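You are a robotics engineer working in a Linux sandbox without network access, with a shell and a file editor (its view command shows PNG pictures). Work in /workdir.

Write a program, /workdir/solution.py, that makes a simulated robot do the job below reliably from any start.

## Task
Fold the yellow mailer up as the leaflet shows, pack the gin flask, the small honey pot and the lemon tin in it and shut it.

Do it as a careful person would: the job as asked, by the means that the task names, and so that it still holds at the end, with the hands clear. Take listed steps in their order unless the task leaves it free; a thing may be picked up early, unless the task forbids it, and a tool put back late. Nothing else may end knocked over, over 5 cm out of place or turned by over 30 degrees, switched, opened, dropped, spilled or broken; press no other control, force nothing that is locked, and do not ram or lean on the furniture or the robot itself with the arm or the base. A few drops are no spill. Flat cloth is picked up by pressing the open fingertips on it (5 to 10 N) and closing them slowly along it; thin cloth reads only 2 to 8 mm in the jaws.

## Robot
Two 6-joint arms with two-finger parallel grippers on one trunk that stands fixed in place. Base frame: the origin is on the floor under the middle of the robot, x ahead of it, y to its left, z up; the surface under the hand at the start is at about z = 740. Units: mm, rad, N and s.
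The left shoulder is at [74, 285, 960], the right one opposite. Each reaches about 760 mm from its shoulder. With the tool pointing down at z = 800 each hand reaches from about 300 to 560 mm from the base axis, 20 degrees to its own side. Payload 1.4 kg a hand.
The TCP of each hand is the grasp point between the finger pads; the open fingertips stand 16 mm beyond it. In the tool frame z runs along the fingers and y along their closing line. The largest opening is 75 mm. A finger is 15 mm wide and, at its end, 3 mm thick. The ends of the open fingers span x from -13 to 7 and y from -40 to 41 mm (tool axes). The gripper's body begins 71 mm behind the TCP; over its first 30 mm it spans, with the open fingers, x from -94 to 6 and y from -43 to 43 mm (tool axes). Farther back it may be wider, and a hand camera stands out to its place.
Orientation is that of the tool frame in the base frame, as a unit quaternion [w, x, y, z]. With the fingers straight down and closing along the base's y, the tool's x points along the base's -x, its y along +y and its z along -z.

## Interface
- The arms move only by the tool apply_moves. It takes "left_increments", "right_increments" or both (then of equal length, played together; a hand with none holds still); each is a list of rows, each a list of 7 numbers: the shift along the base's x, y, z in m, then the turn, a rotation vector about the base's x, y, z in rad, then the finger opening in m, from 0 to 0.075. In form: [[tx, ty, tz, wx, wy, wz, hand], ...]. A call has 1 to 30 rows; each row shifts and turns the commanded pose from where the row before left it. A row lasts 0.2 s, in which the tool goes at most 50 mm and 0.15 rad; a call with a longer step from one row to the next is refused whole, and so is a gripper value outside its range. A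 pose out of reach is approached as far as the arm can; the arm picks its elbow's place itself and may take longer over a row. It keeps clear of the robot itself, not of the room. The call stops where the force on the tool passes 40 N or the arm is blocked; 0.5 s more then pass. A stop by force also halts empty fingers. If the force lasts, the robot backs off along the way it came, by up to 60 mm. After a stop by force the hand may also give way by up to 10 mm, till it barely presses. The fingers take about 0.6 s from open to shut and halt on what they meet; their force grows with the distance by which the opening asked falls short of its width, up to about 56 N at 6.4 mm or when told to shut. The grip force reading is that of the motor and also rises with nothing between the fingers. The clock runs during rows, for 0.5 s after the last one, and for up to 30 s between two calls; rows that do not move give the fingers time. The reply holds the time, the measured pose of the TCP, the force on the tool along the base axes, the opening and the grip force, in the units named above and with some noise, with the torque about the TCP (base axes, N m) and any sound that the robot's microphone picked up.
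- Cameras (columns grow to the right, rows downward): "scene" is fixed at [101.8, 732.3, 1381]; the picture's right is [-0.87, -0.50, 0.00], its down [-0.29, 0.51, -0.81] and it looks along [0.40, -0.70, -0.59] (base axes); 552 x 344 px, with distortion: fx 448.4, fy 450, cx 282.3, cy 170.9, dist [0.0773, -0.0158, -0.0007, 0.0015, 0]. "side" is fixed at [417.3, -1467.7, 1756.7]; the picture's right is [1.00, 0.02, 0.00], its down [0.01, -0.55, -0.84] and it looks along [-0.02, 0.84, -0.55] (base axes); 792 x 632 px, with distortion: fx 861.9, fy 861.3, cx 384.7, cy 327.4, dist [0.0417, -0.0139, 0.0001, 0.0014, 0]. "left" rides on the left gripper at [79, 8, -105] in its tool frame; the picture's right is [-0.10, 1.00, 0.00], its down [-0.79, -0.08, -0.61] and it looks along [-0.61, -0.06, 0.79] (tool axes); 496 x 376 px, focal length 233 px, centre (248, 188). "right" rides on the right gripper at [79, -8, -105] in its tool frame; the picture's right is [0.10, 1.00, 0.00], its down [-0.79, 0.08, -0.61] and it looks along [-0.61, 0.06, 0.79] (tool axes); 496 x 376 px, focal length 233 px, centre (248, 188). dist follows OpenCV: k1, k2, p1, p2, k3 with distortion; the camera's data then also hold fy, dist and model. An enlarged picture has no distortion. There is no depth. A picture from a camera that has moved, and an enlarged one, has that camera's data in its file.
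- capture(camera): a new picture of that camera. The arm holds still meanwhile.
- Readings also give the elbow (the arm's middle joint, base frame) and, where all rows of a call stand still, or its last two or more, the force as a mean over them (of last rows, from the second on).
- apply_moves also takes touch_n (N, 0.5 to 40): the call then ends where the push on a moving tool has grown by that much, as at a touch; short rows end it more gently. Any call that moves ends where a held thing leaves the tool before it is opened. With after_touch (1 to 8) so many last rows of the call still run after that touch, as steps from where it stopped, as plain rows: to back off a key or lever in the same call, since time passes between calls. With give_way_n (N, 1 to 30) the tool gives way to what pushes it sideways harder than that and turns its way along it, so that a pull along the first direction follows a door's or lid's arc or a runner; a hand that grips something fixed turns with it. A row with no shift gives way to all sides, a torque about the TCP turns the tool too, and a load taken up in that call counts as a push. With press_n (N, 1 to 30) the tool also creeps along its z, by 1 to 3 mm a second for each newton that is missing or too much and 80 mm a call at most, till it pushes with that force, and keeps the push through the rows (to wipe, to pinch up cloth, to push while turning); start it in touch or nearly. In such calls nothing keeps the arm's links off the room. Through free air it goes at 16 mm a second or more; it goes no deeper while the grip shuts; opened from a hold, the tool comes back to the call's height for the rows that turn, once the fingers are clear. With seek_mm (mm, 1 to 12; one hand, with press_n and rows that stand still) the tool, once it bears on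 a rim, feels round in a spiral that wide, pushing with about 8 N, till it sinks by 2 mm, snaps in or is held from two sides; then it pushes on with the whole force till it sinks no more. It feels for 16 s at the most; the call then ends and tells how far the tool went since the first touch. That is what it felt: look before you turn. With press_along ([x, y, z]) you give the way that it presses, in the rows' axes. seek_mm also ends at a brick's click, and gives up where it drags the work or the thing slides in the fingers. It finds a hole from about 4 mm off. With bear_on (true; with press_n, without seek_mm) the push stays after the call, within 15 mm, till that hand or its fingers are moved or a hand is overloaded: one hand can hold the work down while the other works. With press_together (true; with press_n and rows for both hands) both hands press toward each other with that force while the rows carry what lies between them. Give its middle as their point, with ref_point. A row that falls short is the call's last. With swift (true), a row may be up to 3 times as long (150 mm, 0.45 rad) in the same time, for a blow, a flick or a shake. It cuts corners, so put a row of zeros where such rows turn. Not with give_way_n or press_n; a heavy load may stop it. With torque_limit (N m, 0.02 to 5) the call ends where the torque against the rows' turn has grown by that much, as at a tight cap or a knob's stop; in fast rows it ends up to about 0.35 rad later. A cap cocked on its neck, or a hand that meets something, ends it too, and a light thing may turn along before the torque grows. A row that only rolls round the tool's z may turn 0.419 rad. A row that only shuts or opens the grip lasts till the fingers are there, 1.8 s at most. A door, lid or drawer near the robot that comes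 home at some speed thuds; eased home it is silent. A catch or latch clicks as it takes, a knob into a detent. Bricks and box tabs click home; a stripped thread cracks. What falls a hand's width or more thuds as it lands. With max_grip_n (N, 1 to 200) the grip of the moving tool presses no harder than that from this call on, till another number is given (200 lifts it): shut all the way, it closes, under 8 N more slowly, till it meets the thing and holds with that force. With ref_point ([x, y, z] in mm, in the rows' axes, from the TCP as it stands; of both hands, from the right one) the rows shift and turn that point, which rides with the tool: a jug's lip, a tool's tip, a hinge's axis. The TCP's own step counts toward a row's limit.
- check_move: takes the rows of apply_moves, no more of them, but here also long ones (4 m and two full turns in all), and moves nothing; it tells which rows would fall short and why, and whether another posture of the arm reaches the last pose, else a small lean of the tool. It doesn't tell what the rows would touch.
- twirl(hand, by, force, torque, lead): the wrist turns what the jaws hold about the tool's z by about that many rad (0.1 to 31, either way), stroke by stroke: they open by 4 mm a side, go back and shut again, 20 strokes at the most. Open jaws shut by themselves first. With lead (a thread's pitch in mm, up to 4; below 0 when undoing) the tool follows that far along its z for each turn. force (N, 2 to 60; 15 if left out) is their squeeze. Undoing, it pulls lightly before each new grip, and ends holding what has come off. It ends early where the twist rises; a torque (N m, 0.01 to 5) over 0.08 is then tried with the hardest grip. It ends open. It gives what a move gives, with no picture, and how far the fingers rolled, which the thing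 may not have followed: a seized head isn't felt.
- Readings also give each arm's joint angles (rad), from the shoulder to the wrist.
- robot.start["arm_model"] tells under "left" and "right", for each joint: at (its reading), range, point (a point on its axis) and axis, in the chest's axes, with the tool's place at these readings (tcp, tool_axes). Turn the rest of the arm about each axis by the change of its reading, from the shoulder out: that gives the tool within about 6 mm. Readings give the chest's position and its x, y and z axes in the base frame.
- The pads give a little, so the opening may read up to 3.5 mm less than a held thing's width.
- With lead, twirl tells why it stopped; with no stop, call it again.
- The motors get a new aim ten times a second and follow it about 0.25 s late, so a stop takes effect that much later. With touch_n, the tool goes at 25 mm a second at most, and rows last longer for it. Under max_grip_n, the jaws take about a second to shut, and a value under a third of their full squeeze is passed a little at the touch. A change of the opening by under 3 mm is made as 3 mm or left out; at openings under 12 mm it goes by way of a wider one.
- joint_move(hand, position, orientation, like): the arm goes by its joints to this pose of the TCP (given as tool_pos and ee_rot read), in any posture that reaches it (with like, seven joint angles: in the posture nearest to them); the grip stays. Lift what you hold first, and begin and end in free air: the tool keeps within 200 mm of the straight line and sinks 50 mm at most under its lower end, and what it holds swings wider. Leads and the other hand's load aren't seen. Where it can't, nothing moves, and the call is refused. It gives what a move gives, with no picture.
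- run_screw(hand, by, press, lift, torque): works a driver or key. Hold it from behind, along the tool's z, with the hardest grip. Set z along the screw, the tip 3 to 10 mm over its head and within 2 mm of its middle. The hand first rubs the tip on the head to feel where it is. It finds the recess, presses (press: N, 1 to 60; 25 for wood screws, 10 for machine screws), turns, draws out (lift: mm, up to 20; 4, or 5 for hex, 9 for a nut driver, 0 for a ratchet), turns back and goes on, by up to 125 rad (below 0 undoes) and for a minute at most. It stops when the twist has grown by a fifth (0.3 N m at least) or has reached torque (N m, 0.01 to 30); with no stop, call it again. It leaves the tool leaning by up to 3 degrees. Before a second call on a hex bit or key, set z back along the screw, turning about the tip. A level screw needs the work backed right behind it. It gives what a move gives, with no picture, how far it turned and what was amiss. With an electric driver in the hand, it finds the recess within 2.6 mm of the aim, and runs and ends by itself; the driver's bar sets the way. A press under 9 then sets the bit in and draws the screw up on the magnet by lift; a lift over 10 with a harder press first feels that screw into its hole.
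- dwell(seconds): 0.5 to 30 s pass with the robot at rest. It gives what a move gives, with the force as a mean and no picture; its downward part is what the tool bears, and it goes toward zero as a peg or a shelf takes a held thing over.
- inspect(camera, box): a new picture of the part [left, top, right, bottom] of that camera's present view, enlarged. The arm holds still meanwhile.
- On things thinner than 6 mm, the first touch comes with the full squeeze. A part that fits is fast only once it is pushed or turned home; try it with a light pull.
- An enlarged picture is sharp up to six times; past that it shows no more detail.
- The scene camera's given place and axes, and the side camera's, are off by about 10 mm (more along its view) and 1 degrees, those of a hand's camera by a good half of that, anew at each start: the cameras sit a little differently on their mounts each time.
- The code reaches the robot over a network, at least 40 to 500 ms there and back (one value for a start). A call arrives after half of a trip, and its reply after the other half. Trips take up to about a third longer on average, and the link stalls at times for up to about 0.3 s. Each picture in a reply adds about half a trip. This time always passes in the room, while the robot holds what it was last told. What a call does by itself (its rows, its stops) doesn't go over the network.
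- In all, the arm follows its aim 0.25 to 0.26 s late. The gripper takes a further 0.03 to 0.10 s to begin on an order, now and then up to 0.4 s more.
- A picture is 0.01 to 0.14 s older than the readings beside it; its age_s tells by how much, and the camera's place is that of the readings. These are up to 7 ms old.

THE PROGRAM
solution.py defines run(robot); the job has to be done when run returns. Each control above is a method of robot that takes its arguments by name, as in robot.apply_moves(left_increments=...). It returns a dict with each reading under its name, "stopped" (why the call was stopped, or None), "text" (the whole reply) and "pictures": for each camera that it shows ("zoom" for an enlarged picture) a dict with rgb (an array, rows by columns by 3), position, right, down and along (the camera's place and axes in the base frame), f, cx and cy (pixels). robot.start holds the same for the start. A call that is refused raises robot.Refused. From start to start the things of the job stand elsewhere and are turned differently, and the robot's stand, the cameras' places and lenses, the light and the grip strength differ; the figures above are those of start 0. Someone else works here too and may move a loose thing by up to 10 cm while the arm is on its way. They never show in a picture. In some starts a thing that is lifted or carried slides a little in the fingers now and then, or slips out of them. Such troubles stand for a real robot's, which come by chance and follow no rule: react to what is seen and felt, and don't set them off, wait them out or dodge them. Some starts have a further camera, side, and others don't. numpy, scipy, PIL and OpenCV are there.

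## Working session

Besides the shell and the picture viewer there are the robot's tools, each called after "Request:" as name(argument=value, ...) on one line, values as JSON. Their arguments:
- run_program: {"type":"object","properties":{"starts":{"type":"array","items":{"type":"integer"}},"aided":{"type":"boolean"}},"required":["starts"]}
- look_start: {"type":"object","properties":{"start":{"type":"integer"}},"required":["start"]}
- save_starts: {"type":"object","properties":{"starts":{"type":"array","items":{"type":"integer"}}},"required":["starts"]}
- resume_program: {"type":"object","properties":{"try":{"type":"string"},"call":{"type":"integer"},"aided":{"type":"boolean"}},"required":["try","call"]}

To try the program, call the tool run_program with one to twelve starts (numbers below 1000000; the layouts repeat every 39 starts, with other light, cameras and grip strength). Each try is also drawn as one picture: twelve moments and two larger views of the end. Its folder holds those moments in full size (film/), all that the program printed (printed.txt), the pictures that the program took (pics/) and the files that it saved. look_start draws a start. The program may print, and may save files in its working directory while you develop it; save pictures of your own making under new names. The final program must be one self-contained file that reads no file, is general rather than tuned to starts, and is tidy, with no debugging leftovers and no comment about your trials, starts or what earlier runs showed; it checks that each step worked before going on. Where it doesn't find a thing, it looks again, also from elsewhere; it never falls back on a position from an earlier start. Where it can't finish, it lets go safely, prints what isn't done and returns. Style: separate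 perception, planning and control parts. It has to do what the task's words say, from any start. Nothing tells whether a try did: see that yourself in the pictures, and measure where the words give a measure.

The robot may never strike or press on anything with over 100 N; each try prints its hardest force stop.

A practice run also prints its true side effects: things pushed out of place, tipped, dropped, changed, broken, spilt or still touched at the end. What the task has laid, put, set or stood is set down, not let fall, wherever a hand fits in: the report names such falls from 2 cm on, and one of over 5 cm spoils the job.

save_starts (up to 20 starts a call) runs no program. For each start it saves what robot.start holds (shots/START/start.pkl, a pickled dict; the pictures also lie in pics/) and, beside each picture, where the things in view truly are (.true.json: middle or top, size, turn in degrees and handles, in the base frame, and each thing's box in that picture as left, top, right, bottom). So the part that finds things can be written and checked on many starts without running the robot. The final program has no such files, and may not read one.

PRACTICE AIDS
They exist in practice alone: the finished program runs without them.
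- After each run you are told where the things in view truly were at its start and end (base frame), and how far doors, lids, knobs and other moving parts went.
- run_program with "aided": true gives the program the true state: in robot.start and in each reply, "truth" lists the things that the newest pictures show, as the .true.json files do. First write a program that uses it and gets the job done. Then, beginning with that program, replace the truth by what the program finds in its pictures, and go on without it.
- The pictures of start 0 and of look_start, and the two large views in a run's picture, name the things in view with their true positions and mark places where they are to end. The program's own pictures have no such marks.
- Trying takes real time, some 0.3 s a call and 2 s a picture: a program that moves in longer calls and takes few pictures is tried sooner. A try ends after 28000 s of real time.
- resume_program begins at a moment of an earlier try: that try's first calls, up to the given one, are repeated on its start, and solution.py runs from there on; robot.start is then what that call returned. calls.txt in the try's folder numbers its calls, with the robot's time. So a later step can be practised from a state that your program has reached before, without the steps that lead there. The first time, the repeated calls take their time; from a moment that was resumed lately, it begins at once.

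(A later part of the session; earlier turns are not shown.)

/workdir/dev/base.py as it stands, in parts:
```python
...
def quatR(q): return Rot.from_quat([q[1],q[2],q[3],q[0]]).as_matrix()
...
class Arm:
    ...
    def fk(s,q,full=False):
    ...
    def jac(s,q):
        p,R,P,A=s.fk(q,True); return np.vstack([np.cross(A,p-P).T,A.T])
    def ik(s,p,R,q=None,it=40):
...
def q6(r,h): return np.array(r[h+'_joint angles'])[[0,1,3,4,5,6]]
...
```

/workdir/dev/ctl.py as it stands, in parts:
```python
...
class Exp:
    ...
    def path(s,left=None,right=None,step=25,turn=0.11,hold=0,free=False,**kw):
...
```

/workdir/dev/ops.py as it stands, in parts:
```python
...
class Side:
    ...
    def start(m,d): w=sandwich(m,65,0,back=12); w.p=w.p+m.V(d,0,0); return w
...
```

```bash
cd /workdir && ls -la --time-style=full-iso runs/093_start26 runs/093_start31 | cut -c30- ; for r in 089 080 076 058; do ls -la --time-style=full-iso runs/${r}_start0/{solution.py,log.txt,film.png} | cut -c30-; tail -1 runs/${r}_start0/calls.txt | cut -c1-100; done; cat > /workdir/dev/plot.py <<'EOF'
import numpy as np, cv2
COL={'r':(0,0,255),'b':(255,0,0),'o':(0,160,255),'c':(200,200,0),'k':(130,130,130),'g':(0,160,0)}
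def plot(series,w=260,h=220,title=''):
    im=np.full((h,w,3),255,'u1'); X=np.concatenate([s[0] for s in series]); Y=np.concatenate([s[1] for s in series]); x0,x1,y0,y1=X.min(),X.max()+1e-9,Y.min(),Y.max()+1e-9
    f=lambda x,y:(int(35+(x-x0)/(x1-x0)*(w-42)),int(h-18-(y-y0)/(y1-y0)*(h-28)))
    for v in np.linspace(y0,y1,5): cv2.line(im,f(x0,v),f(x1,v),(225,225,225)); cv2.putText(im,'%.3g'%v,(0,f(x0,v)[1]+3),0,.33,(0,0,0))
    for v in np.linspace(x0,x1,3): cv2.putText(im,'%.2g'%v,(f(v,y0)[0]-18,h-4),0,.33,(0,0,0))
    for x,y,c in series:
        for a,b in zip(x,y): cv2.circle(im,f(a,b),2,COL[c],-1)
    cv2.putText(im,title,(40,10),0,.4,(0,0,0)); return im
def grid(ims,n,path): ims=ims+[0*ims[0]]*(-len(ims)%n); cv2.imwrite(path,np.vstack([np.hstack(ims[i:i+n]) for i in range(0,len(ims),n)]))
EOF
cat > /tmp/id.py <<'EOF'
import sys,glob; sys.path.insert(0,'/workdir/dev')
from base import *
from plot import *
ims=[]
for fn in sorted(glob.glob('runs/09[34]*/id.pkl')):
    am,log=pickle.load(open(fn,'rb'))
    for h in('left','right'):
        A=Arm(am[h]); L=log[1:]
        Q=np.array([A.ik(np.array(l[4][h+'_tool_pos']),quatR(l[4][h+'_ee_rot']),l[3][h],60)[0] for l in L]); C=np.array([l[3][h] for l in L]); E=(C-Q)*1e3
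        D=np.diff(Q,axis=0,prepend=Q[:1])*1e3; G=[]
        for q in Q:
            p,R,O,X=A.fk(q,True); g=np.array([0,0,-1.]); tq=lambda P,n:np.r_[np.cross(X,P-O)[:n]@g,np.zeros(6-n)]/1000
            G.append(tq(p+R@[-30,0,-100],6)*7+tq(O[3],3)*15+tq(O[2],2)*10)
        G=np.array(G); st=np.array([l[0]=='st' for l in L]); print(fn,h,'creep',np.abs(D[st]).mean(0))
        for j in range(6):
            x=G[:,j] if j else Q[:,0]
            ims.append(plot([(x[m],E[m,j],c) for m,c in((D[:,j]>30,'r'),(D[:,j]<-30,'b'),((D[:,j]>4)&(D[:,j]<30),'o'),((D[:,j]<-4)&(D[:,j]>-30),'c'),(np.abs(D[:,j])<4,'k'))],h=300))
grid(ims,6,'v/b.png')
print(L[3][4]['text'],L[3][4]['left_ee_rot'],L[3][4]['left_tool_pos'])
EOF
python /tmp/id.py
```

```text
4096 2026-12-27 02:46:59.185388350 +0000 .
4096 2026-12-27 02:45:55.101385647 +0000 ..
1851 1970-01-01 00:00:00.000000000 +0000 calls.txt
4096 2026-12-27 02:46:59.149388349 +0000 film
3657 1970-01-01 00:00:00.000000000 +0000 film.png
4096 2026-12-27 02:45:55.425592007 +0000 pics
 686 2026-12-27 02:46:53.365388105 +0000 printed.txt
2119 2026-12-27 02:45:55.109027941 +0000 solution.py



4096 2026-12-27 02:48:15.621391574 +0000 .
4096 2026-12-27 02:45:55.101385647 +0000 ..
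3840 1970-01-01 00:00:00.000000000 +0000 calls.txt
4096 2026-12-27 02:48:15.541391571 +0000 film
1631 1970-01-01 00:00:00.000000000 +0000 film.png
0142 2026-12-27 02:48:07.045391212 +0000 id.pkl
4096 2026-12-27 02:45:55.071357424 +0000 pics
  37 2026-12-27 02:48:07.045391212 +0000 printed.txt
2119 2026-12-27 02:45:54.738182395 +0000 solution.py
262 1970-01-01 00:00:00.000000000 +0000 runs/089_start0/film.png
392 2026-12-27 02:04:06.186426141 +0000 runs/089_start0/log.txt
298 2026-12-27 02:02:18.245495165 +0000 runs/089_start0/solution.py
380 695.6 s inspect
140 1970-01-01 00:00:00.000000000 +0000 runs/080_start0/film.png
436 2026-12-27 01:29:22.158594869 +0000 runs/080_start0/log.txt
513 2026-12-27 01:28:20.442657576 +0000 runs/080_start0/solution.py
298 572.6 s inspect
840 1970-01-01 00:00:00.000000000 +0000 runs/076_start0/film.png
797 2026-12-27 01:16:43.748388602 +0000 runs/076_start0/log.txt
357 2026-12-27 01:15:42.523639491 +0000 runs/076_start0/solution.py
226 431.5 s inspect
921 1970-01-01 00:00:00.000000000 +0000 runs/058_start0/film.png
410 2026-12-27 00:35:20.907256117 +0000 runs/058_start0/log.txt
416 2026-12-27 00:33:52.518173786 +0000 runs/058_start0/solution.py
54 149.2 s inspect
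runs/093_start31/id.pkl left creep [0.8 1.  1.3 1.2 0.5 1.2]
runs/093_start31/id.pkl right creep [0.6 1.  1.1 1.5 1.  1.2]
clock: 9.2
left_tool_pos: [278.2, 271.2, 942.5]
left_ee_rot: [-0.117, 0.114, 0.985, -0.06]
left_contact_force: [5.1, 1.1, 1.2]
left_wrist_torque: [-0.02, -0.02, 0.07]
left_width: 74.9
left_gripper_force: 0.0
left_joint angles: [0.08, 0.199, 0.0, 1.824, 1.356, 1.461, -0.164]
left_elbow: [131.9, 294.0, 1219.0]
right_tool_pos: [275.5, -264.2, 997.1]
right_ee_rot: [0.065, -0.184, 0.979, -0.064]
right_contact_force: [4.1, 2.6, 3.2]
right_wrist_torque: [0.08, -0.04, -0.05]
right_width: 74.9
right_gripper_force: 0.0
right_joint angles: [0.29, -0.147, 0.0, 1.888, 1.283, 1.71, -0.093]
right_elbow: [42.0, -305.2, 1221.1]
left joints allow a turn about the tool's z of: [1.92, -2.269]
right joints allow a turn about the tool's z of: [2.269, -2.094]
chest position: [0.0, 0.0, 960.2]
chest axes: [[1.0, 0.0, 0.0], [0.0, 1.0, 0.0], [0.0, 0.0, 1.0]] [-0.117, 0.114, 0.985, -0.06] [278.2, 271.2, 942.5]
```

View /workdir/v/b.png

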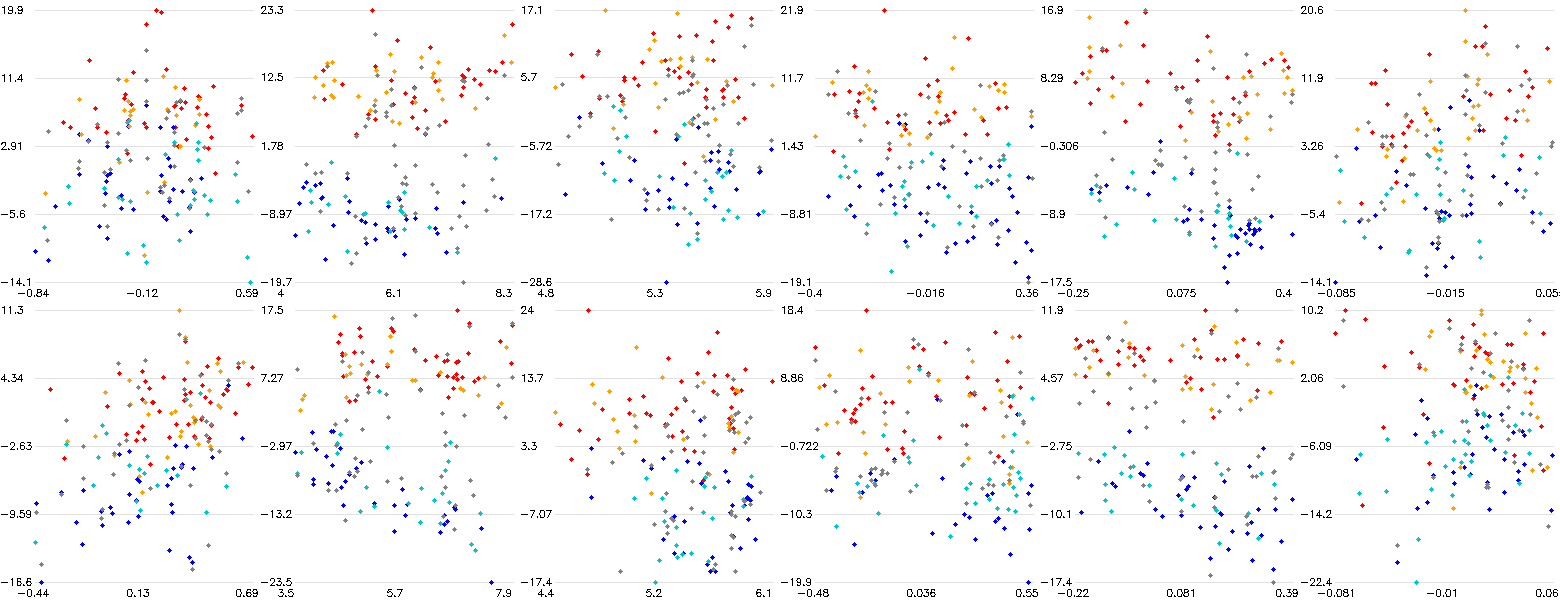

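```bash
cd /workdir && cat > /tmp/id2.py <<'EOF'
import sys,glob; sys.path.insert(0,'/workdir/dev')
from base import *
from plot import *
ims=[]
am,log=pickle.load(open('runs/093_start31/id.pkl','rb'))
for h in('left','right'):
    A=Arm(am[h]); L=log[1:]
    Q=np.array([A.ik(np.array(l[4][h+'_tool_pos']),quatR(l[4][h+'_ee_rot']),l[3][h],60)[0] for l in L]); C=np.array([l[3][h] for l in L]); E=(C-Q)*1e3
    J=np.array([q6(l[4],h) for l in L]); print(h,'ik-reading',((Q-J)*1e3).mean(0),((Q-J)*1e3).std(0))
    P=np.array([A.fk(j)[0]-l[4][h+'_tool_pos'] for j,l in zip(J,L)]); print(' fk err',P.mean(0),P.std(0))
    D=np.diff(Q,axis=0,prepend=Q[:1])*1e3; T=np.arange(len(Q))*1.
    for X in(Q,np.tile(T[:,None],(1,6))):
      for j in range(6):
        x=X[:,j]
        ims.append(plot([(x[m],E[m,j],c) for m,c in((D[:,j]>30,'r'),(D[:,j]<-30,'b'),((D[:,j]>4)&(D[:,j]<30),'o'),((D[:,j]<-4)&(D[:,j]>-30),'c'))],h=230))
grid(ims,6,'v/b.png')
EOF
python /tmp/id2.py
```

```text
left ik-reading [-0.   0.   0.2 -0.2 -0.1  0.1] [0.8 1.1 1.1 1.2 1.  1.1]
 fk err [-0.   0.   0.1] [0.2 0.2 0.2]
right ik-reading [-0.  -0.  -0.2  0.3  0.2 -0. ] [0.8 1.  1.2 1.5 1.  1.5]
 fk err [ 0.   0.  -0.1] [0.2 0.2 0.3]
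```

View /workdir/v/b.png

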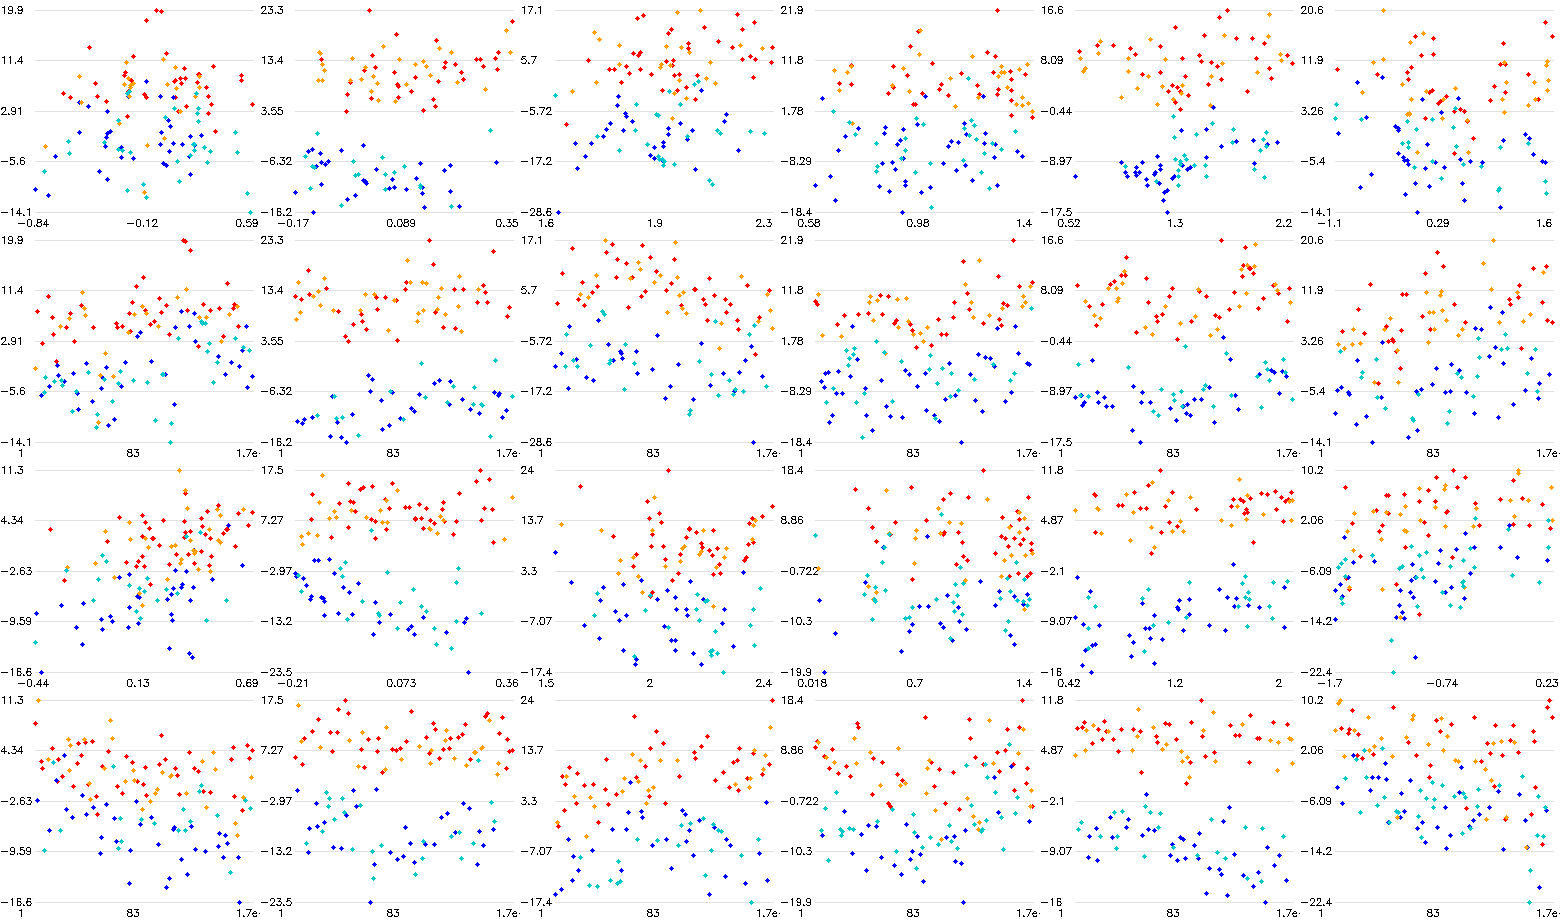

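```bash
cd /workdir && cat > /tmp/id3.py <<'EOF'
import sys,glob; sys.path.insert(0,'/workdir/dev')
from base import *
from plot import *
np.set_printoptions(precision=2)
ims=[]
am,log=pickle.load(open('runs/093_start31/id.pkl','rb'))
for h in('left','right'):
    A=Arm(am[h]); L=log[1:]
    C=np.array([l[3][h] for l in L]); Q=np.array([q6(l[4],h) for l in L]); E=(C-Q)*1e3
    D=np.diff(Q,axis=0,prepend=Q[:1])*1e3
    TAU=np.array([-A.jac(q).T@np.r_[np.array(l[4][h+'_contact_force'])/1000,l[4][h+'_wrist_torque']] for q,l in zip(Q,L)])
    for X,Y in((E,TAU),(Q,TAU)):
      for j in range(6):
        x=X[:,j]
        ims.append(plot([(x[m],Y[m,j],c) for m,c in((D[:,j]>30,'r'),(D[:,j]<-30,'b'),((D[:,j]>4)&(D[:,j]<30),'o'),((D[:,j]<-4)&(D[:,j]>-30),'c'))],h=230))
    ok=(np.abs(D)>3).all(1); S=np.sign(D[ok]); Rr=E[ok]-S*(E[ok]*S).mean(0); print(h,ok.sum(),(E[ok]*S).mean(0),Rr.std(0)); print(np.corrcoef(Rr.T))
    X=np.array([A.jac(q)@r/1000 for q,r in zip(Q[ok],Rr)]); print(X.mean(0)*[1,1,1,1e3,1e3,1e3],X.std(0)*[1,1,1,1e3,1e3,1e3])
grid(ims,6,'v/b.png')
EOF
python /tmp/id3.py
```

```text
left 80 [ 4.89 10.35  8.05  7.42  7.92  5.52] [4.42 3.79 5.92 5.09 3.55 5.12]
[[ 1.   -0.1  -0.06 -0.01  0.45  0.79]
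 [-0.1   1.   -0.63  0.17 -0.05 -0.11]
 [-0.06 -0.63  1.   -0.66 -0.14 -0.03]
 [-0.01  0.17 -0.66  1.    0.04 -0.05]
 [ 0.45 -0.05 -0.14  0.04  1.    0.29]
 [ 0.79 -0.11 -0.03 -0.05  0.29  1.  ]]
[ 0.63 -0.94  0.44 -1.18 -1.26 -0.44] [1.1  1.19 1.04 3.1  3.44 2.63]
right 76 [4.53 9.11 7.76 7.04 7.47 5.44] [3.59 4.16 5.72 4.99 2.84 4.42]
[[ 1.    0.02 -0.18 -0.04  0.5   0.72]
 [ 0.02  1.   -0.61  0.32 -0.05 -0.04]
 [-0.18 -0.61  1.   -0.59 -0.19 -0.07]
 [-0.04  0.32 -0.59  1.    0.15 -0.17]
 [ 0.5  -0.05 -0.19  0.15  1.    0.37]
 [ 0.72 -0.04 -0.07 -0.17  0.37  1.  ]]
[ 0.17 -0.5  -0.07  0.65 -0.84 -0.73] [1.15 0.98 1.06 2.6  4.2  2.42]
```

View /workdir/v/b.png

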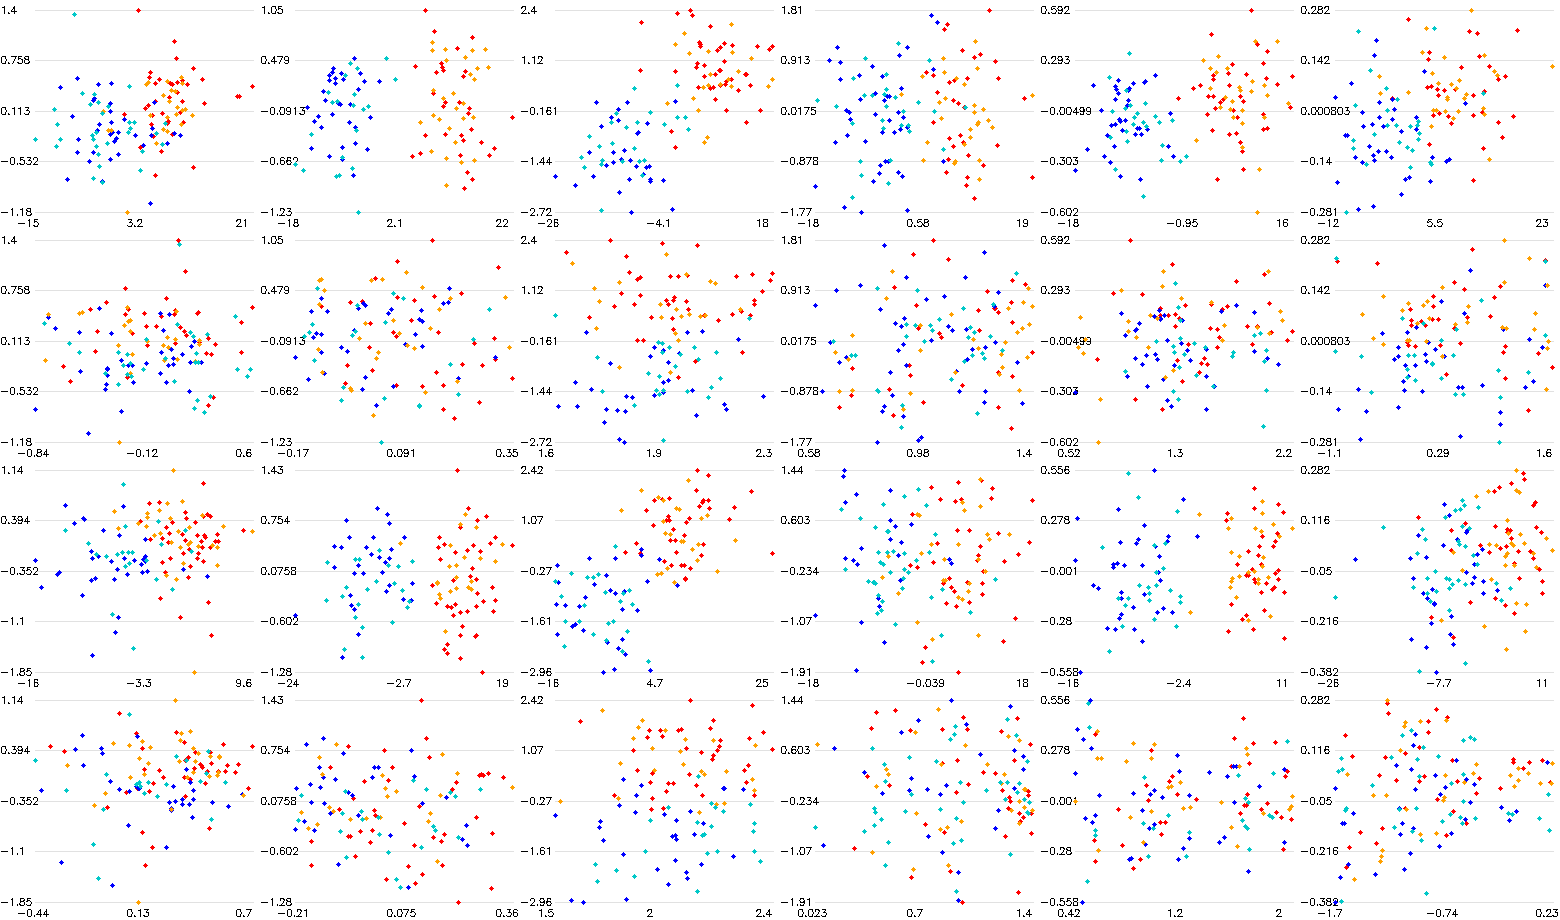

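```bash
cd /workdir && cat > /tmp/id4.py <<'EOF'
import sys,glob; sys.path.insert(0,'/workdir/dev')
from base import *
from plot import *
np.set_printoptions(precision=2)
am,log=pickle.load(open('runs/093_start31/id.pkl','rb'))
for h in('left','right'):
    A=Arm(am[h]); L=log[1:]
    C=np.array([l[3][h] for l in L]); Q=np.array([q6(l[4],h) for l in L]); E=(C-Q)*1e3
    D=np.diff(Q,axis=0,prepend=Q[:1])*1e3
    st=np.array([l[0]=='st' for l in L]); print('creep',np.abs(D[st]).mean(0),np.abs(D[st]).max(0))
    lag=np.array([4.7,9.8,7.9,7.2,7.7,5.5]); ok=(np.abs(D)>2).all(1)
    X=np.array([A.jac(q)@r/1000 for q,r in zip(Q,E-np.sign(D)*lag)])*[1,1,1,1e3,1e3,1e3]
    for i in range(40,75): print(i,L[i][0],L[i][1],ok[i]*1,D[i].round(),E[i].round(),X[i] if ok[i] else '')
    for k in(1,2,3,5):
        m=ok[k:]&ok[:-k]; print(k,m.sum(),np.array([np.corrcoef(X[k:][m,j],X[:-k][m,j])[0,1] for j in range(6)]))
    break
EOF
python /tmp/id4.py
```

```text
creep [0.67 0.67 0.93 0.27 0.4  0.8 ] [3. 3. 4. 2. 2. 3.]
40 mv 20 1 [-155. -293.  173. -328.  473.   63.] [ -1. -16.  12. -11.  13.   3.] [-0.41 -0.17  0.1   7.62 -2.9  -2.84]
41 mv 6 1 [-14.  78. -92.  92.  -8. 106.] [-3.  5. -7.  8. -7.  3.] [-0.31 -0.52  0.9   2.68 -2.88 -3.82]
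42 mv 2 0 [ -2.  -1. -18.  30.   0.   0.] [  0. -16. -10.   9.   9.   6.] 
43 mv 1 1 [ -3.  -4. -12.  16.  -4.  12.] [-4. -9. -9.  9. -5.  9.] [-0.02  0.04  0.07 -0.07  2.48  3.61]
44 mv 4 1 [-32. -54.  64. -60. -78.  61.] [ -8. -11.  18. -16. -16.   5.] [-0.69 -0.64 -1.55 -6.4  -2.99 -1.02]
45 mv 10 1 [ 313.   63. -141.   14.  -48.   46.] [  5.   6. -11.   6.  -7.   3.] [ 0.9   0.4   1.95  3.03 -8.59 -1.33]
46 st 5 0 [ 3.  0. -2.  0.  0.  0.] [ 2.  6. -9.  6. -7.  3.] 
47 mv 3 1 [ -5.   2. 128. -22. 138.  33.] [-11.   2.   8.   2.   4.   3.] [-1.79  1.3   1.8  -2.94  1.16  2.76]
48 mv 1 0 [-19.  -2.  33.   6.   0.   9.] [-10. -17.  12.  10.   1.  -0.] 
49 mv 1 0 [  3. -14.   0.  -1.   0.   7.] [-10. -16.  -2.  -0.  -6.  -5.] 
50 mv 2 1 [ 21.  21. -58.  61. -64.  57.] [ -3.  10.  -8.  11. -18.  -0.] [-0.54  1.04  0.54 -7.64  0.68 -0.36]
51 mv 18 1 [ -90.  113. -143.  -47. -213.  224.] [ -5.   9.  -7.  -7. -11.   3.] [-0.37 -0.34  0.29 -2.2  -0.93 -2.64]
52 mv 6 1 [ -81.   35.  -35.   49. -136.  118.] [-4.  8. -9.  5. -9. 11.] [ 0.73 -0.41  1.45 -1.8  -2.61  2.61]
53 mv 2 0 [-21.   0. -21.  -4.   1.  -1.] [ -4.   4. -15.  -3.   2.  -6.] 
54 mv 1 0 [  6.   9. -17.   4.   4.   1.] [ 0. 13. -8.  1.  2.  6.] 
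55 mv 4 1 [-81.  42.  37. -79.  70.  58.] [ -1.   6.  12. -12.   9.  12.] [ 0.07 -1.31  0.23 -0.18 -0.79  1.75]
56 mv 9 1 [-387. -166.  270.  234.  221.  -59.] [-10.  -6.   3.   9.   6. -12.] [-0.    1.74  0.3  -0.03 -1.94 -0.35]
57 st 5 0 [-2. -2.  0.  0.  0.  0.] [ -8.  -4.   3.   9.   6. -12.] 
58 mv 2 1 [  5. -85.  31. -52. -38.  -4.] [  4.  -5.   8. -14. -11.   0.] [ 1.29  0.72 -0.51 -3.68 -2.58  5.37]
59 mv 1 1 [-24. -39.  34. -11.  17. -10.] [ -7.  -2.   8.  -9.   3. -11.] [ 0.13  0.11 -1.17 -4.82 -0.45 -3.22]
60 mv 1 0 [  5.   0.   0.   0.  -5. -16.] [ -3.  -0.   2.  -8. -12.  -9.] 
61 mv 2 0 [-70.  27. -30.  45.   0.  -2.] [-9. 12. -9.  5.  1.  1.] 
62 mv 19 1 [ 189.  293. -419.  453.   47. -340.] [ 5. 13. -8.  6.  4. -6.] [ 0.56 -0.21 -0.47 -3.63 -1.08  0.61]
63 mv 6 1 [  45.   45. -131.   26.  133.  -72.] [  6.  10. -12.  10.   4. -10.] [ 0.75 -0.44  1.3  -1.96 -4.86 -4.78]
64 mv 2 1 [ -7.  -2.   7.  14. -14. -12.] [ -4.  -9.  13.   4. -12.  -7.] [-0.06 -1.2  -1.1  -5.51 -0.5  -2.01]
65 mv 1 0 [-3. -1. 18.  1.  2. -3.] [ -3. -15.  11.   1.  -4.  -1.] 
66 mv 4 1 [-89. -42.  85. -26. -28. -34.] [-5. -9.  5. -4. -9. -6.] [ 0.11 -0.12  0.71 -1.86 -0.3  -0.01]
67 mv 9 1 [ 279. -234.   56. -314.  248.  416.] [  5. -14.  15. -13.   6.   8.] [-0.26 -0.6  -0.47 -1.13 -3.53  1.86]
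68 st 5 0 [ 0. -2.  0.  0.  0.  3.] [  5. -12.  15. -13.   6.   5.] 
69 mv 3 1 [-117.   70.   73. -110.   28.  109.] [-2. 12.  7. -5.  4. 14.] [ 0.9  -1.56 -0.14 -6.68 -0.47  4.42]
70 mv 1 0 [-4.  2.  0.  9.  0. 12.] [ 1. 10. -9. 10.  4. 10.] 
71 mv 1 0 [16.  5.  0. 23. -2.  5.] [  4.   5.   4.   6. -10.   2.] 
72 mv 2 0 [ 87. -56.   0. -44.  47.  17.] [  7. -12.   5.  -5.   5.   9.] 
73 mv 18 1 [  72.   -5.  121.  368. -346.  398.] [  4.  -7.  13.   5. -11.   7.] [-0.64 -0.6  -1.44 -4.71  4.67  2.03]
74 mv 6 1 [127. -75. -54.  53.  79. -61.] [ 10.  -8. -11.   3.   8.  -4.] [ 1.68 -0.82  0.3   1.67 -5.21 -4.11]
1 53 [ 0.28  0.41 -0.02  0.21  0.03 -0.03]
2 47 [ 0.03  0.45  0.14  0.06 -0.27  0.05]
3 61 [ 0.28  0.46  0.09  0.07 -0.01 -0.14]
5 61 [ 0.22  0.36  0.37  0.07  0.2  -0.11]
```

```bash
cd /workdir; cat > /tmp/a.py <<'EOF'
import sys; sys.path.insert(0,'/workdir/dev')
from model import *
for t in json.load(open('shots/0/pics/000_side.true.json'))['things']:
    if t['name'] in('yellow mailer','yellow mailer inside'): print(t)
ims=[]
for k in(0,10,20,28):
    st=pickle.load(open(f'shots/{k}/start.pkl','rb'))
    for h in('left','right'): ims.append(st['pictures'][h]['rgb'][:,:,::-1])
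cv2.imwrite('v/b.png',np.vstack([np.hstack(ims[0::2][:3]),np.hstack(ims[1::2][:3])]))
EOF
python /tmp/a.py
```

```text
{'name': 'yellow mailer', 'centre': [398.0, -63.0, 741.0], 'size': [186.0, 108.0, 3.0], 'yaw': -98.0, 'tilt': 0, 'foot_top_z': [740.0, 743.0], 'box': [353, 346, 422, 406]}
{'name': 'yellow mailer inside', 'top': [402.0, -63.0, 743.0], 'size': [142.0, 81.0], 'yaw': -98.0}
```

View /workdir/v/b.png

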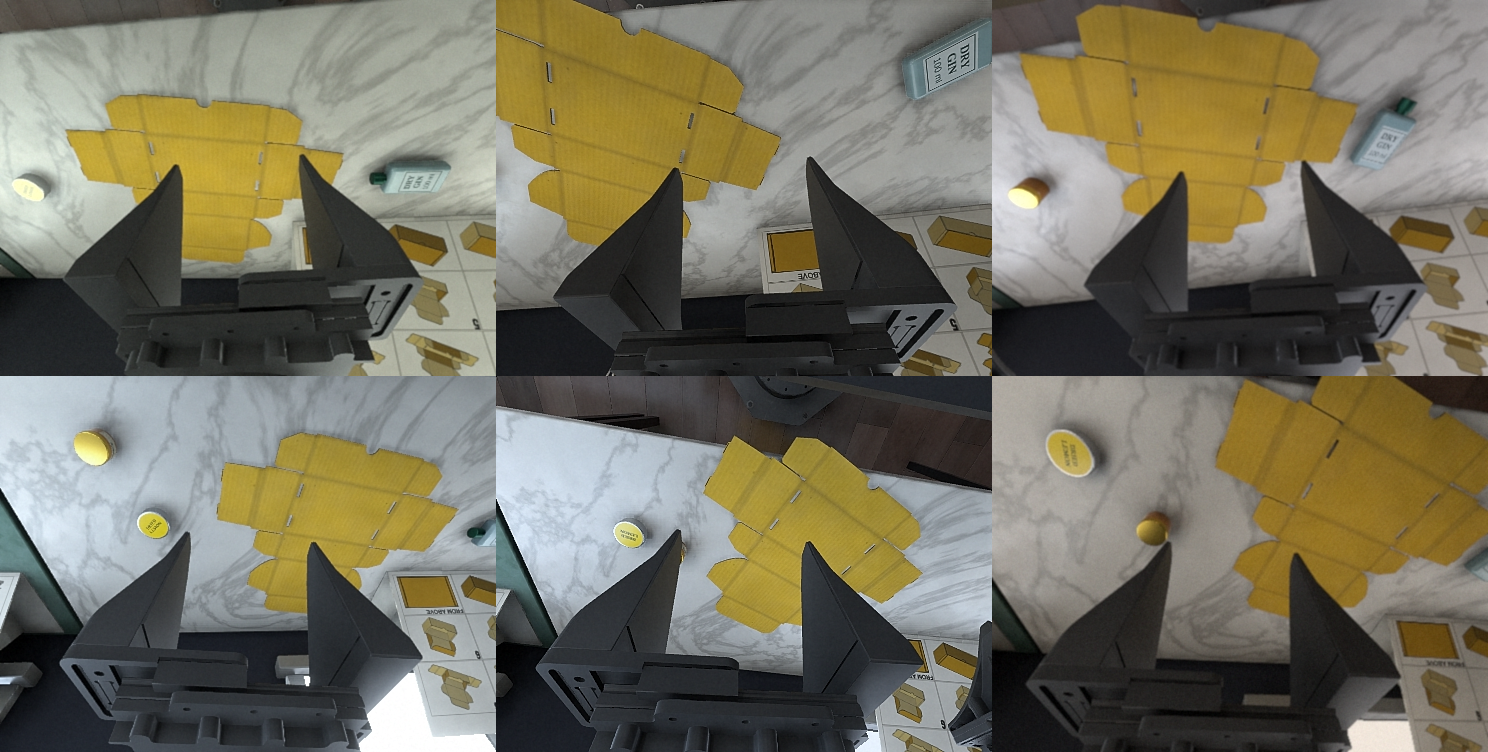

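```bash
cd /workdir && for r in 058 059 060 063 065 068 073 074 075 076 080; do echo "=== $r"; tail -n +4 runs/${r}_start0/solution.py | grep -v "^def run\|^@guard"; done
```

```text
=== 058
    e=Exp(robot); e.sync(); R=Side(e,1); L=Side(e,-1)
    R.go(W(R.B(190,-10,130),R.R(0,15,0)))
    for m,o in((R,L),(L,R)):
        hold(o); e.sync()
        ear(m,'be',78,15); e.sync(); ear(m,'fe',-78,0); e.sync(); flap(m); e.sync(); e.mark('side'+m.k)
        if m is R: park(L)
    e.look('side',(0,0,20),200); e.mark('end')
=== 059
    e=Exp(robot,'058_start0/end'); e.sync(); R=Side(e,1); L=Side(e,-1)
    L.go([L.up(100),W(L.B(190,-10,130),L.R(0,15,0))]); park(R); hold(L,y=-5); e.sync()
    for pitch in(15,10,20):
        ear(R,'be',78,pitch); e.sync()
        if e.A['beR']>80: break
    e.mark('ears')
    raise_wall(R,1,12,48); e.sync(); e.look('side',(0,0,50),170); e.mark('back')
    raise_wall(R,-1,42,-10,keep=True); e.look('side',(0,0,50),170); e.mark('front')
=== 060
    e=Exp(robot,'059_start0/ears'); e.sync(); R=Side(e,1); L=Side(e,-1)
    park(L); grab(R,-1,0,10); carry(R,(400,-15),-90); e.log(e.c,e.yaw); drop(R); e.sync(); e.mark('placed')
    hold(L,y=-5); grab(R,1,0,0); stroke(R,1,48); e.look('side',(0,0,50),170); e.sync()
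    L.go(W(F=(0,0,0))); e.show('right','unheld',['back']); e.mark('half')
    grab(L,1,e.A['back'],2); e.look('side',(0,0,50),170); drop(R); e.show('left','alone',['back']); stroke(L,1,94-e.A['back'],5); e.look('side',(0,0,50),170); e.mark('back')
=== 063
    e=Exp(robot,'060_start0/placed'); e.sync(); R=Side(e,1); L=Side(e,-1)
    grab(R,-1,0,10); carry(R,(412,-10),-87); e.log(e.c,e.yaw); drop(R); e.sync()
    for wall,a,b,p0,p1,d in((-1,R,L,26,34,46),(1,L,R,2,2,43)):
        n='front' if wall<0 else 'back'
        grab(a,wall,0,p0); stroke(a,wall,d,4,2); e.sync()
        grab(b,wall,e.A[n],p1); drop(a); e.sync(); d=94-e.A[n]; stroke(b,wall,d,5,2); e.sync(); e.mark(n)
        if wall<0: stroke(b,wall,-40,0,1); drop(b); e.show(b.h,'off'); e.sync()
    P=['front','back','feL','beL']; th=e.A['front']; H=lambda th,**kw: span(L,chamfer(-1,th,41),chamfer(1,91,33),90,**kw)
    L.go([L.up(120),H(th,dz=60),H(th,dz=10)]); e.settle('left'); e.look('left',at=(0,0,16),half=80)
    L.go([H(th),W(F=(0,0,-12))],step=4); e.show('left','on',P); e.mark('on')
    for t in np.linspace(th,92,5)[1:]: L.go(H(t),step=4,hold=1); e.show('left',t,P)
    L.go(W(F=(0,0,-18))); drop(R); e.show('left','alone',P); e.look('left',at=(0,0,16),half=80); e.look('side',(0,0,50),150); e.mark('H')
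=== 065
    e=Exp(robot,'063_start0/front'); e.sync(); R=Side(e,1); L=Side(e,-1)
    stroke(L,-1,-40,0,(390,-5,-90)); drop(L); e.sync()
    grab(L,1,0,2); stroke(L,1,43,4,(400,-5,-90))
    grab(R,1,e.A['back'],4); drop(L,35); L.go([W(L.B(120,-30,110),L.R(0,10,0)),W(L.B(120,-40,110),L.R(90,0,0),72)],free=True); e.sync(); stroke(R,1,92-e.A['back'],5,(400,-5,-90)); e.mark('back')
    P=['front','back','feL','beL']; th=e.A['front']; H=lambda th,**kw: span(L,chamfer(-1,th,42),chamfer(1,91,35),90,**kw)
    L.go([H(th,dz=40),H(th,dz=10)],free=True); e.settle('left'); e.look('left',at=(0,0,16),half=80)
    L.go([H(th),W(F=(0,0,-12))],step=4); e.show('left','on',P); e.mark('on')
    for t in np.linspace(th,92,5)[1:]: L.go(H(t),step=4,hold=1); e.show('left',t,P)
    L.go(W(F=(0,0,-18))); drop(R); e.show('left','alone',P); e.look('left',at=(0,0,16),half=80); e.look('side',(0,0,50),150); e.mark('H')
=== 068
    e=Exp(robot,'065_start0/back'); e.sync(); R=Side(e,1); L=Side(e,-1); P=['front','back','feL','beL']
    stroke(R,1,-47,3,(405,-5,-90)); th=e.A['back']
    grab(L,1,th,50-(88-th),24,26); drop(R,40); e.sync(); f=e.A['front']; G=lambda *a,**k: wallgrip(R,*a,**k)
    R.go([W(R.B(110,-60,120),R.R(40,10,0)),G(f,60,w=30),G(f,32)],free=True); e.settle('right'); R.go(G(f),step=12); R.go(W(w=0),hold=3); e.show('right','pinch',P)
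    R.go([G(t) for t in np.linspace(f,92,7)[1:]],step=8); e.sync(); e.show('right','up',P)
    stroke(L,1,90-e.A['back'],4); L.go(W(F=(0,0,-12))); e.show('left','90',P)
    R.go(W(w=40),hold=3); R.go(away(e,'right',40)); e.look('side',(0,0,50),150); e.show('left','alone',P); e.sync(); e.mark('H')
    pass_a(R); e.look('side',(60,0,50),120); e.sync(); e.mark('A')
    pass_b(R); e.look('side',(60,0,50),120); e.mark('B')
=== 073
    e=Exp(robot,'072_start0/n60'); m=R=Side(e,1); L=Side(e,-1); pitch=35
    P=['outR','topR','inR','front','back','feR']
    G=lambda roll,w,**kw: tipat(m,(97,18),pitch,roll,w,**kw)
    m.go(G(-5,26,F=(0,0,0)),hold=2); e.show(m.h,26,P); e.show('left','',P)
    try: m.go(G(-5,14),hold=2); e.show(m.h,14,P)
    except RuntimeError: e.cmd['right']=e.read('right'); e.here('right'); e.show('left','',P)
    m.go(W(w=26),hold=3); e.show(m.h,'open',P); e.show('left','',P); e.sync()
    R.go([W(R.B(90,-10,45),R.R(0,35,0),26),W(R.B(90,-10,75),R.R(0,35,0),26)]); e.show('right','off',P)
    e.look('side',(90,0,30),70); e.look('right',at=(0,0,50),half=70); e.mark('B')
    if e.A['inR']<85: return
    R.go([W(R.B(90,0,72),R.R(0,35,0),0)],hold=3); e.settle('right')
    R.go([W(R.B(90,0,61))],step=5); e.show('right','on',P)
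    for F in(5,10,15): R.go(W(F=(0,0,-F)),hold=2); e.show('right',F,P)
    e.look('side',(90,0,30),70); e.mark('C')
=== 074
    e=Exp(robot,'073_start0/C'); R=Side(e,1); L=Side(e,-1)
    e.cmd['left']=e.read('left'); e.here('left'); e.tgt['left'].F=np.zeros(3); e.slack['left']*=0
    P=['outR','topR','inR','front','back','feL','beL']
    R.go([W(F=(0,0,0)),W(R.B(90,0,72))]); e.sync(); holdwall(R); e.show('right','hold',P)
    drop(L,60); e.look('side',(0,0,40),110); e.show('left','off',P); e.sync()
    a=lambda x,y,z: tipat(L,(x,z),35,0,50,y=y)
    L.go([a(110,-20,75),a(110,-20,25),a(78,-20,25),a(110,-20,25),a(110,15,25),a(78,15,25),a(110,15,25),a(110,0,75)],step=12,free=True); e.look('left'); e.show('left','nudged',P); e.mark('N')
    pass_a(L); e.look('scene',(-60,0,50),120); e.sync(); e.mark('A')
    pass_b(L); L.go(W(L.B(190,-30,130),L.R(0,15,0))); drop(R,60); R.go(W(R.B(190,-30,130),R.R(0,15,0)))
    e.look('side',(0,0,60),150); e.look('scene',(0,0,60),150); e.show('left','end'); e.sync(); e.mark('B')
=== 075
    e=Exp(robot,'073_start0/C'); R=Side(e,1); L=Side(e,-1)
    e.cmd['left']=e.read('left'); e.here('left'); e.tgt['left'].F=np.zeros(3); e.slack['left']*=0
    P=['outR','topR','inR','front','back','feL','beL']
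    R.go([W(F=(0,0,0)),W(R.B(90,0,72))]); e.sync(); holdwall(R); e.show('right','hold',P)
    L.go(W(w=18,F=(0,0,0)),hold=2); L.go(away(e,'left',70)); e.sync()
    a=lambda x,y,z: W(L.B(x,y,z),TR(L,25,35),0)
    L.go([W(L.B(110,-30,80)),a(115,-20,70),a(110,-20,28),a(80,-20,28),a(110,-20,28),a(110,18,28),a(80,18,28),a(110,18,28),a(125,0,75)],step=12,free=True); e.look('left'); e.show('left','nudged',P); e.mark('N')
    pass_a(L); e.look('scene',(-60,0,50),120); e.sync(); e.mark('A')
    pass_b(L); L.go(W(L.B(190,-30,130),L.R(0,15,0))); drop(R,60); R.go(W(R.B(190,-30,130),R.R(0,15,0)))
    e.look('side',(0,0,60),150); e.look('scene',(0,0,60),150); e.show('left','end'); e.sync(); e.mark('B')
=== 076
    e=Exp(robot,'075_start0/A'); R=Side(e,1); L=Side(e,-1)
    pass_b(L); L.go(W(L.B(190,-30,130),L.R(0,15,0))); drop(R,60); R.go(W(R.B(190,-30,130),R.R(0,15,0)))
    e.look('side',(0,0,60),150); e.look('scene',(0,0,60),150); e.show('left','end'); e.sync(); e.mark('B')
=== 080
    e=Exp(robot,'076_start0/B'); R=Side(e,1); L=Side(e,-1)
    f=np.array([425,263-9,740.]); pot=np.array([303,-439,740.]); tin=np.array([421,-387,740.])
    L.go(W(np.array([330,280,900.]),tool(0,10,0))); turn(R,(390,0),-45)
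    put(L,f,-92,9,(12,0,0),60,30); turn(R,(390,0),-133)
    put(R,pot,45,18,(57,-2,0),47,20); put(R,tin,45,5,(-18,-2,23),58,20); turn(R,(390,0),-90)
    e.look('scene',(0,0,40),110); e.mark('packed')
```

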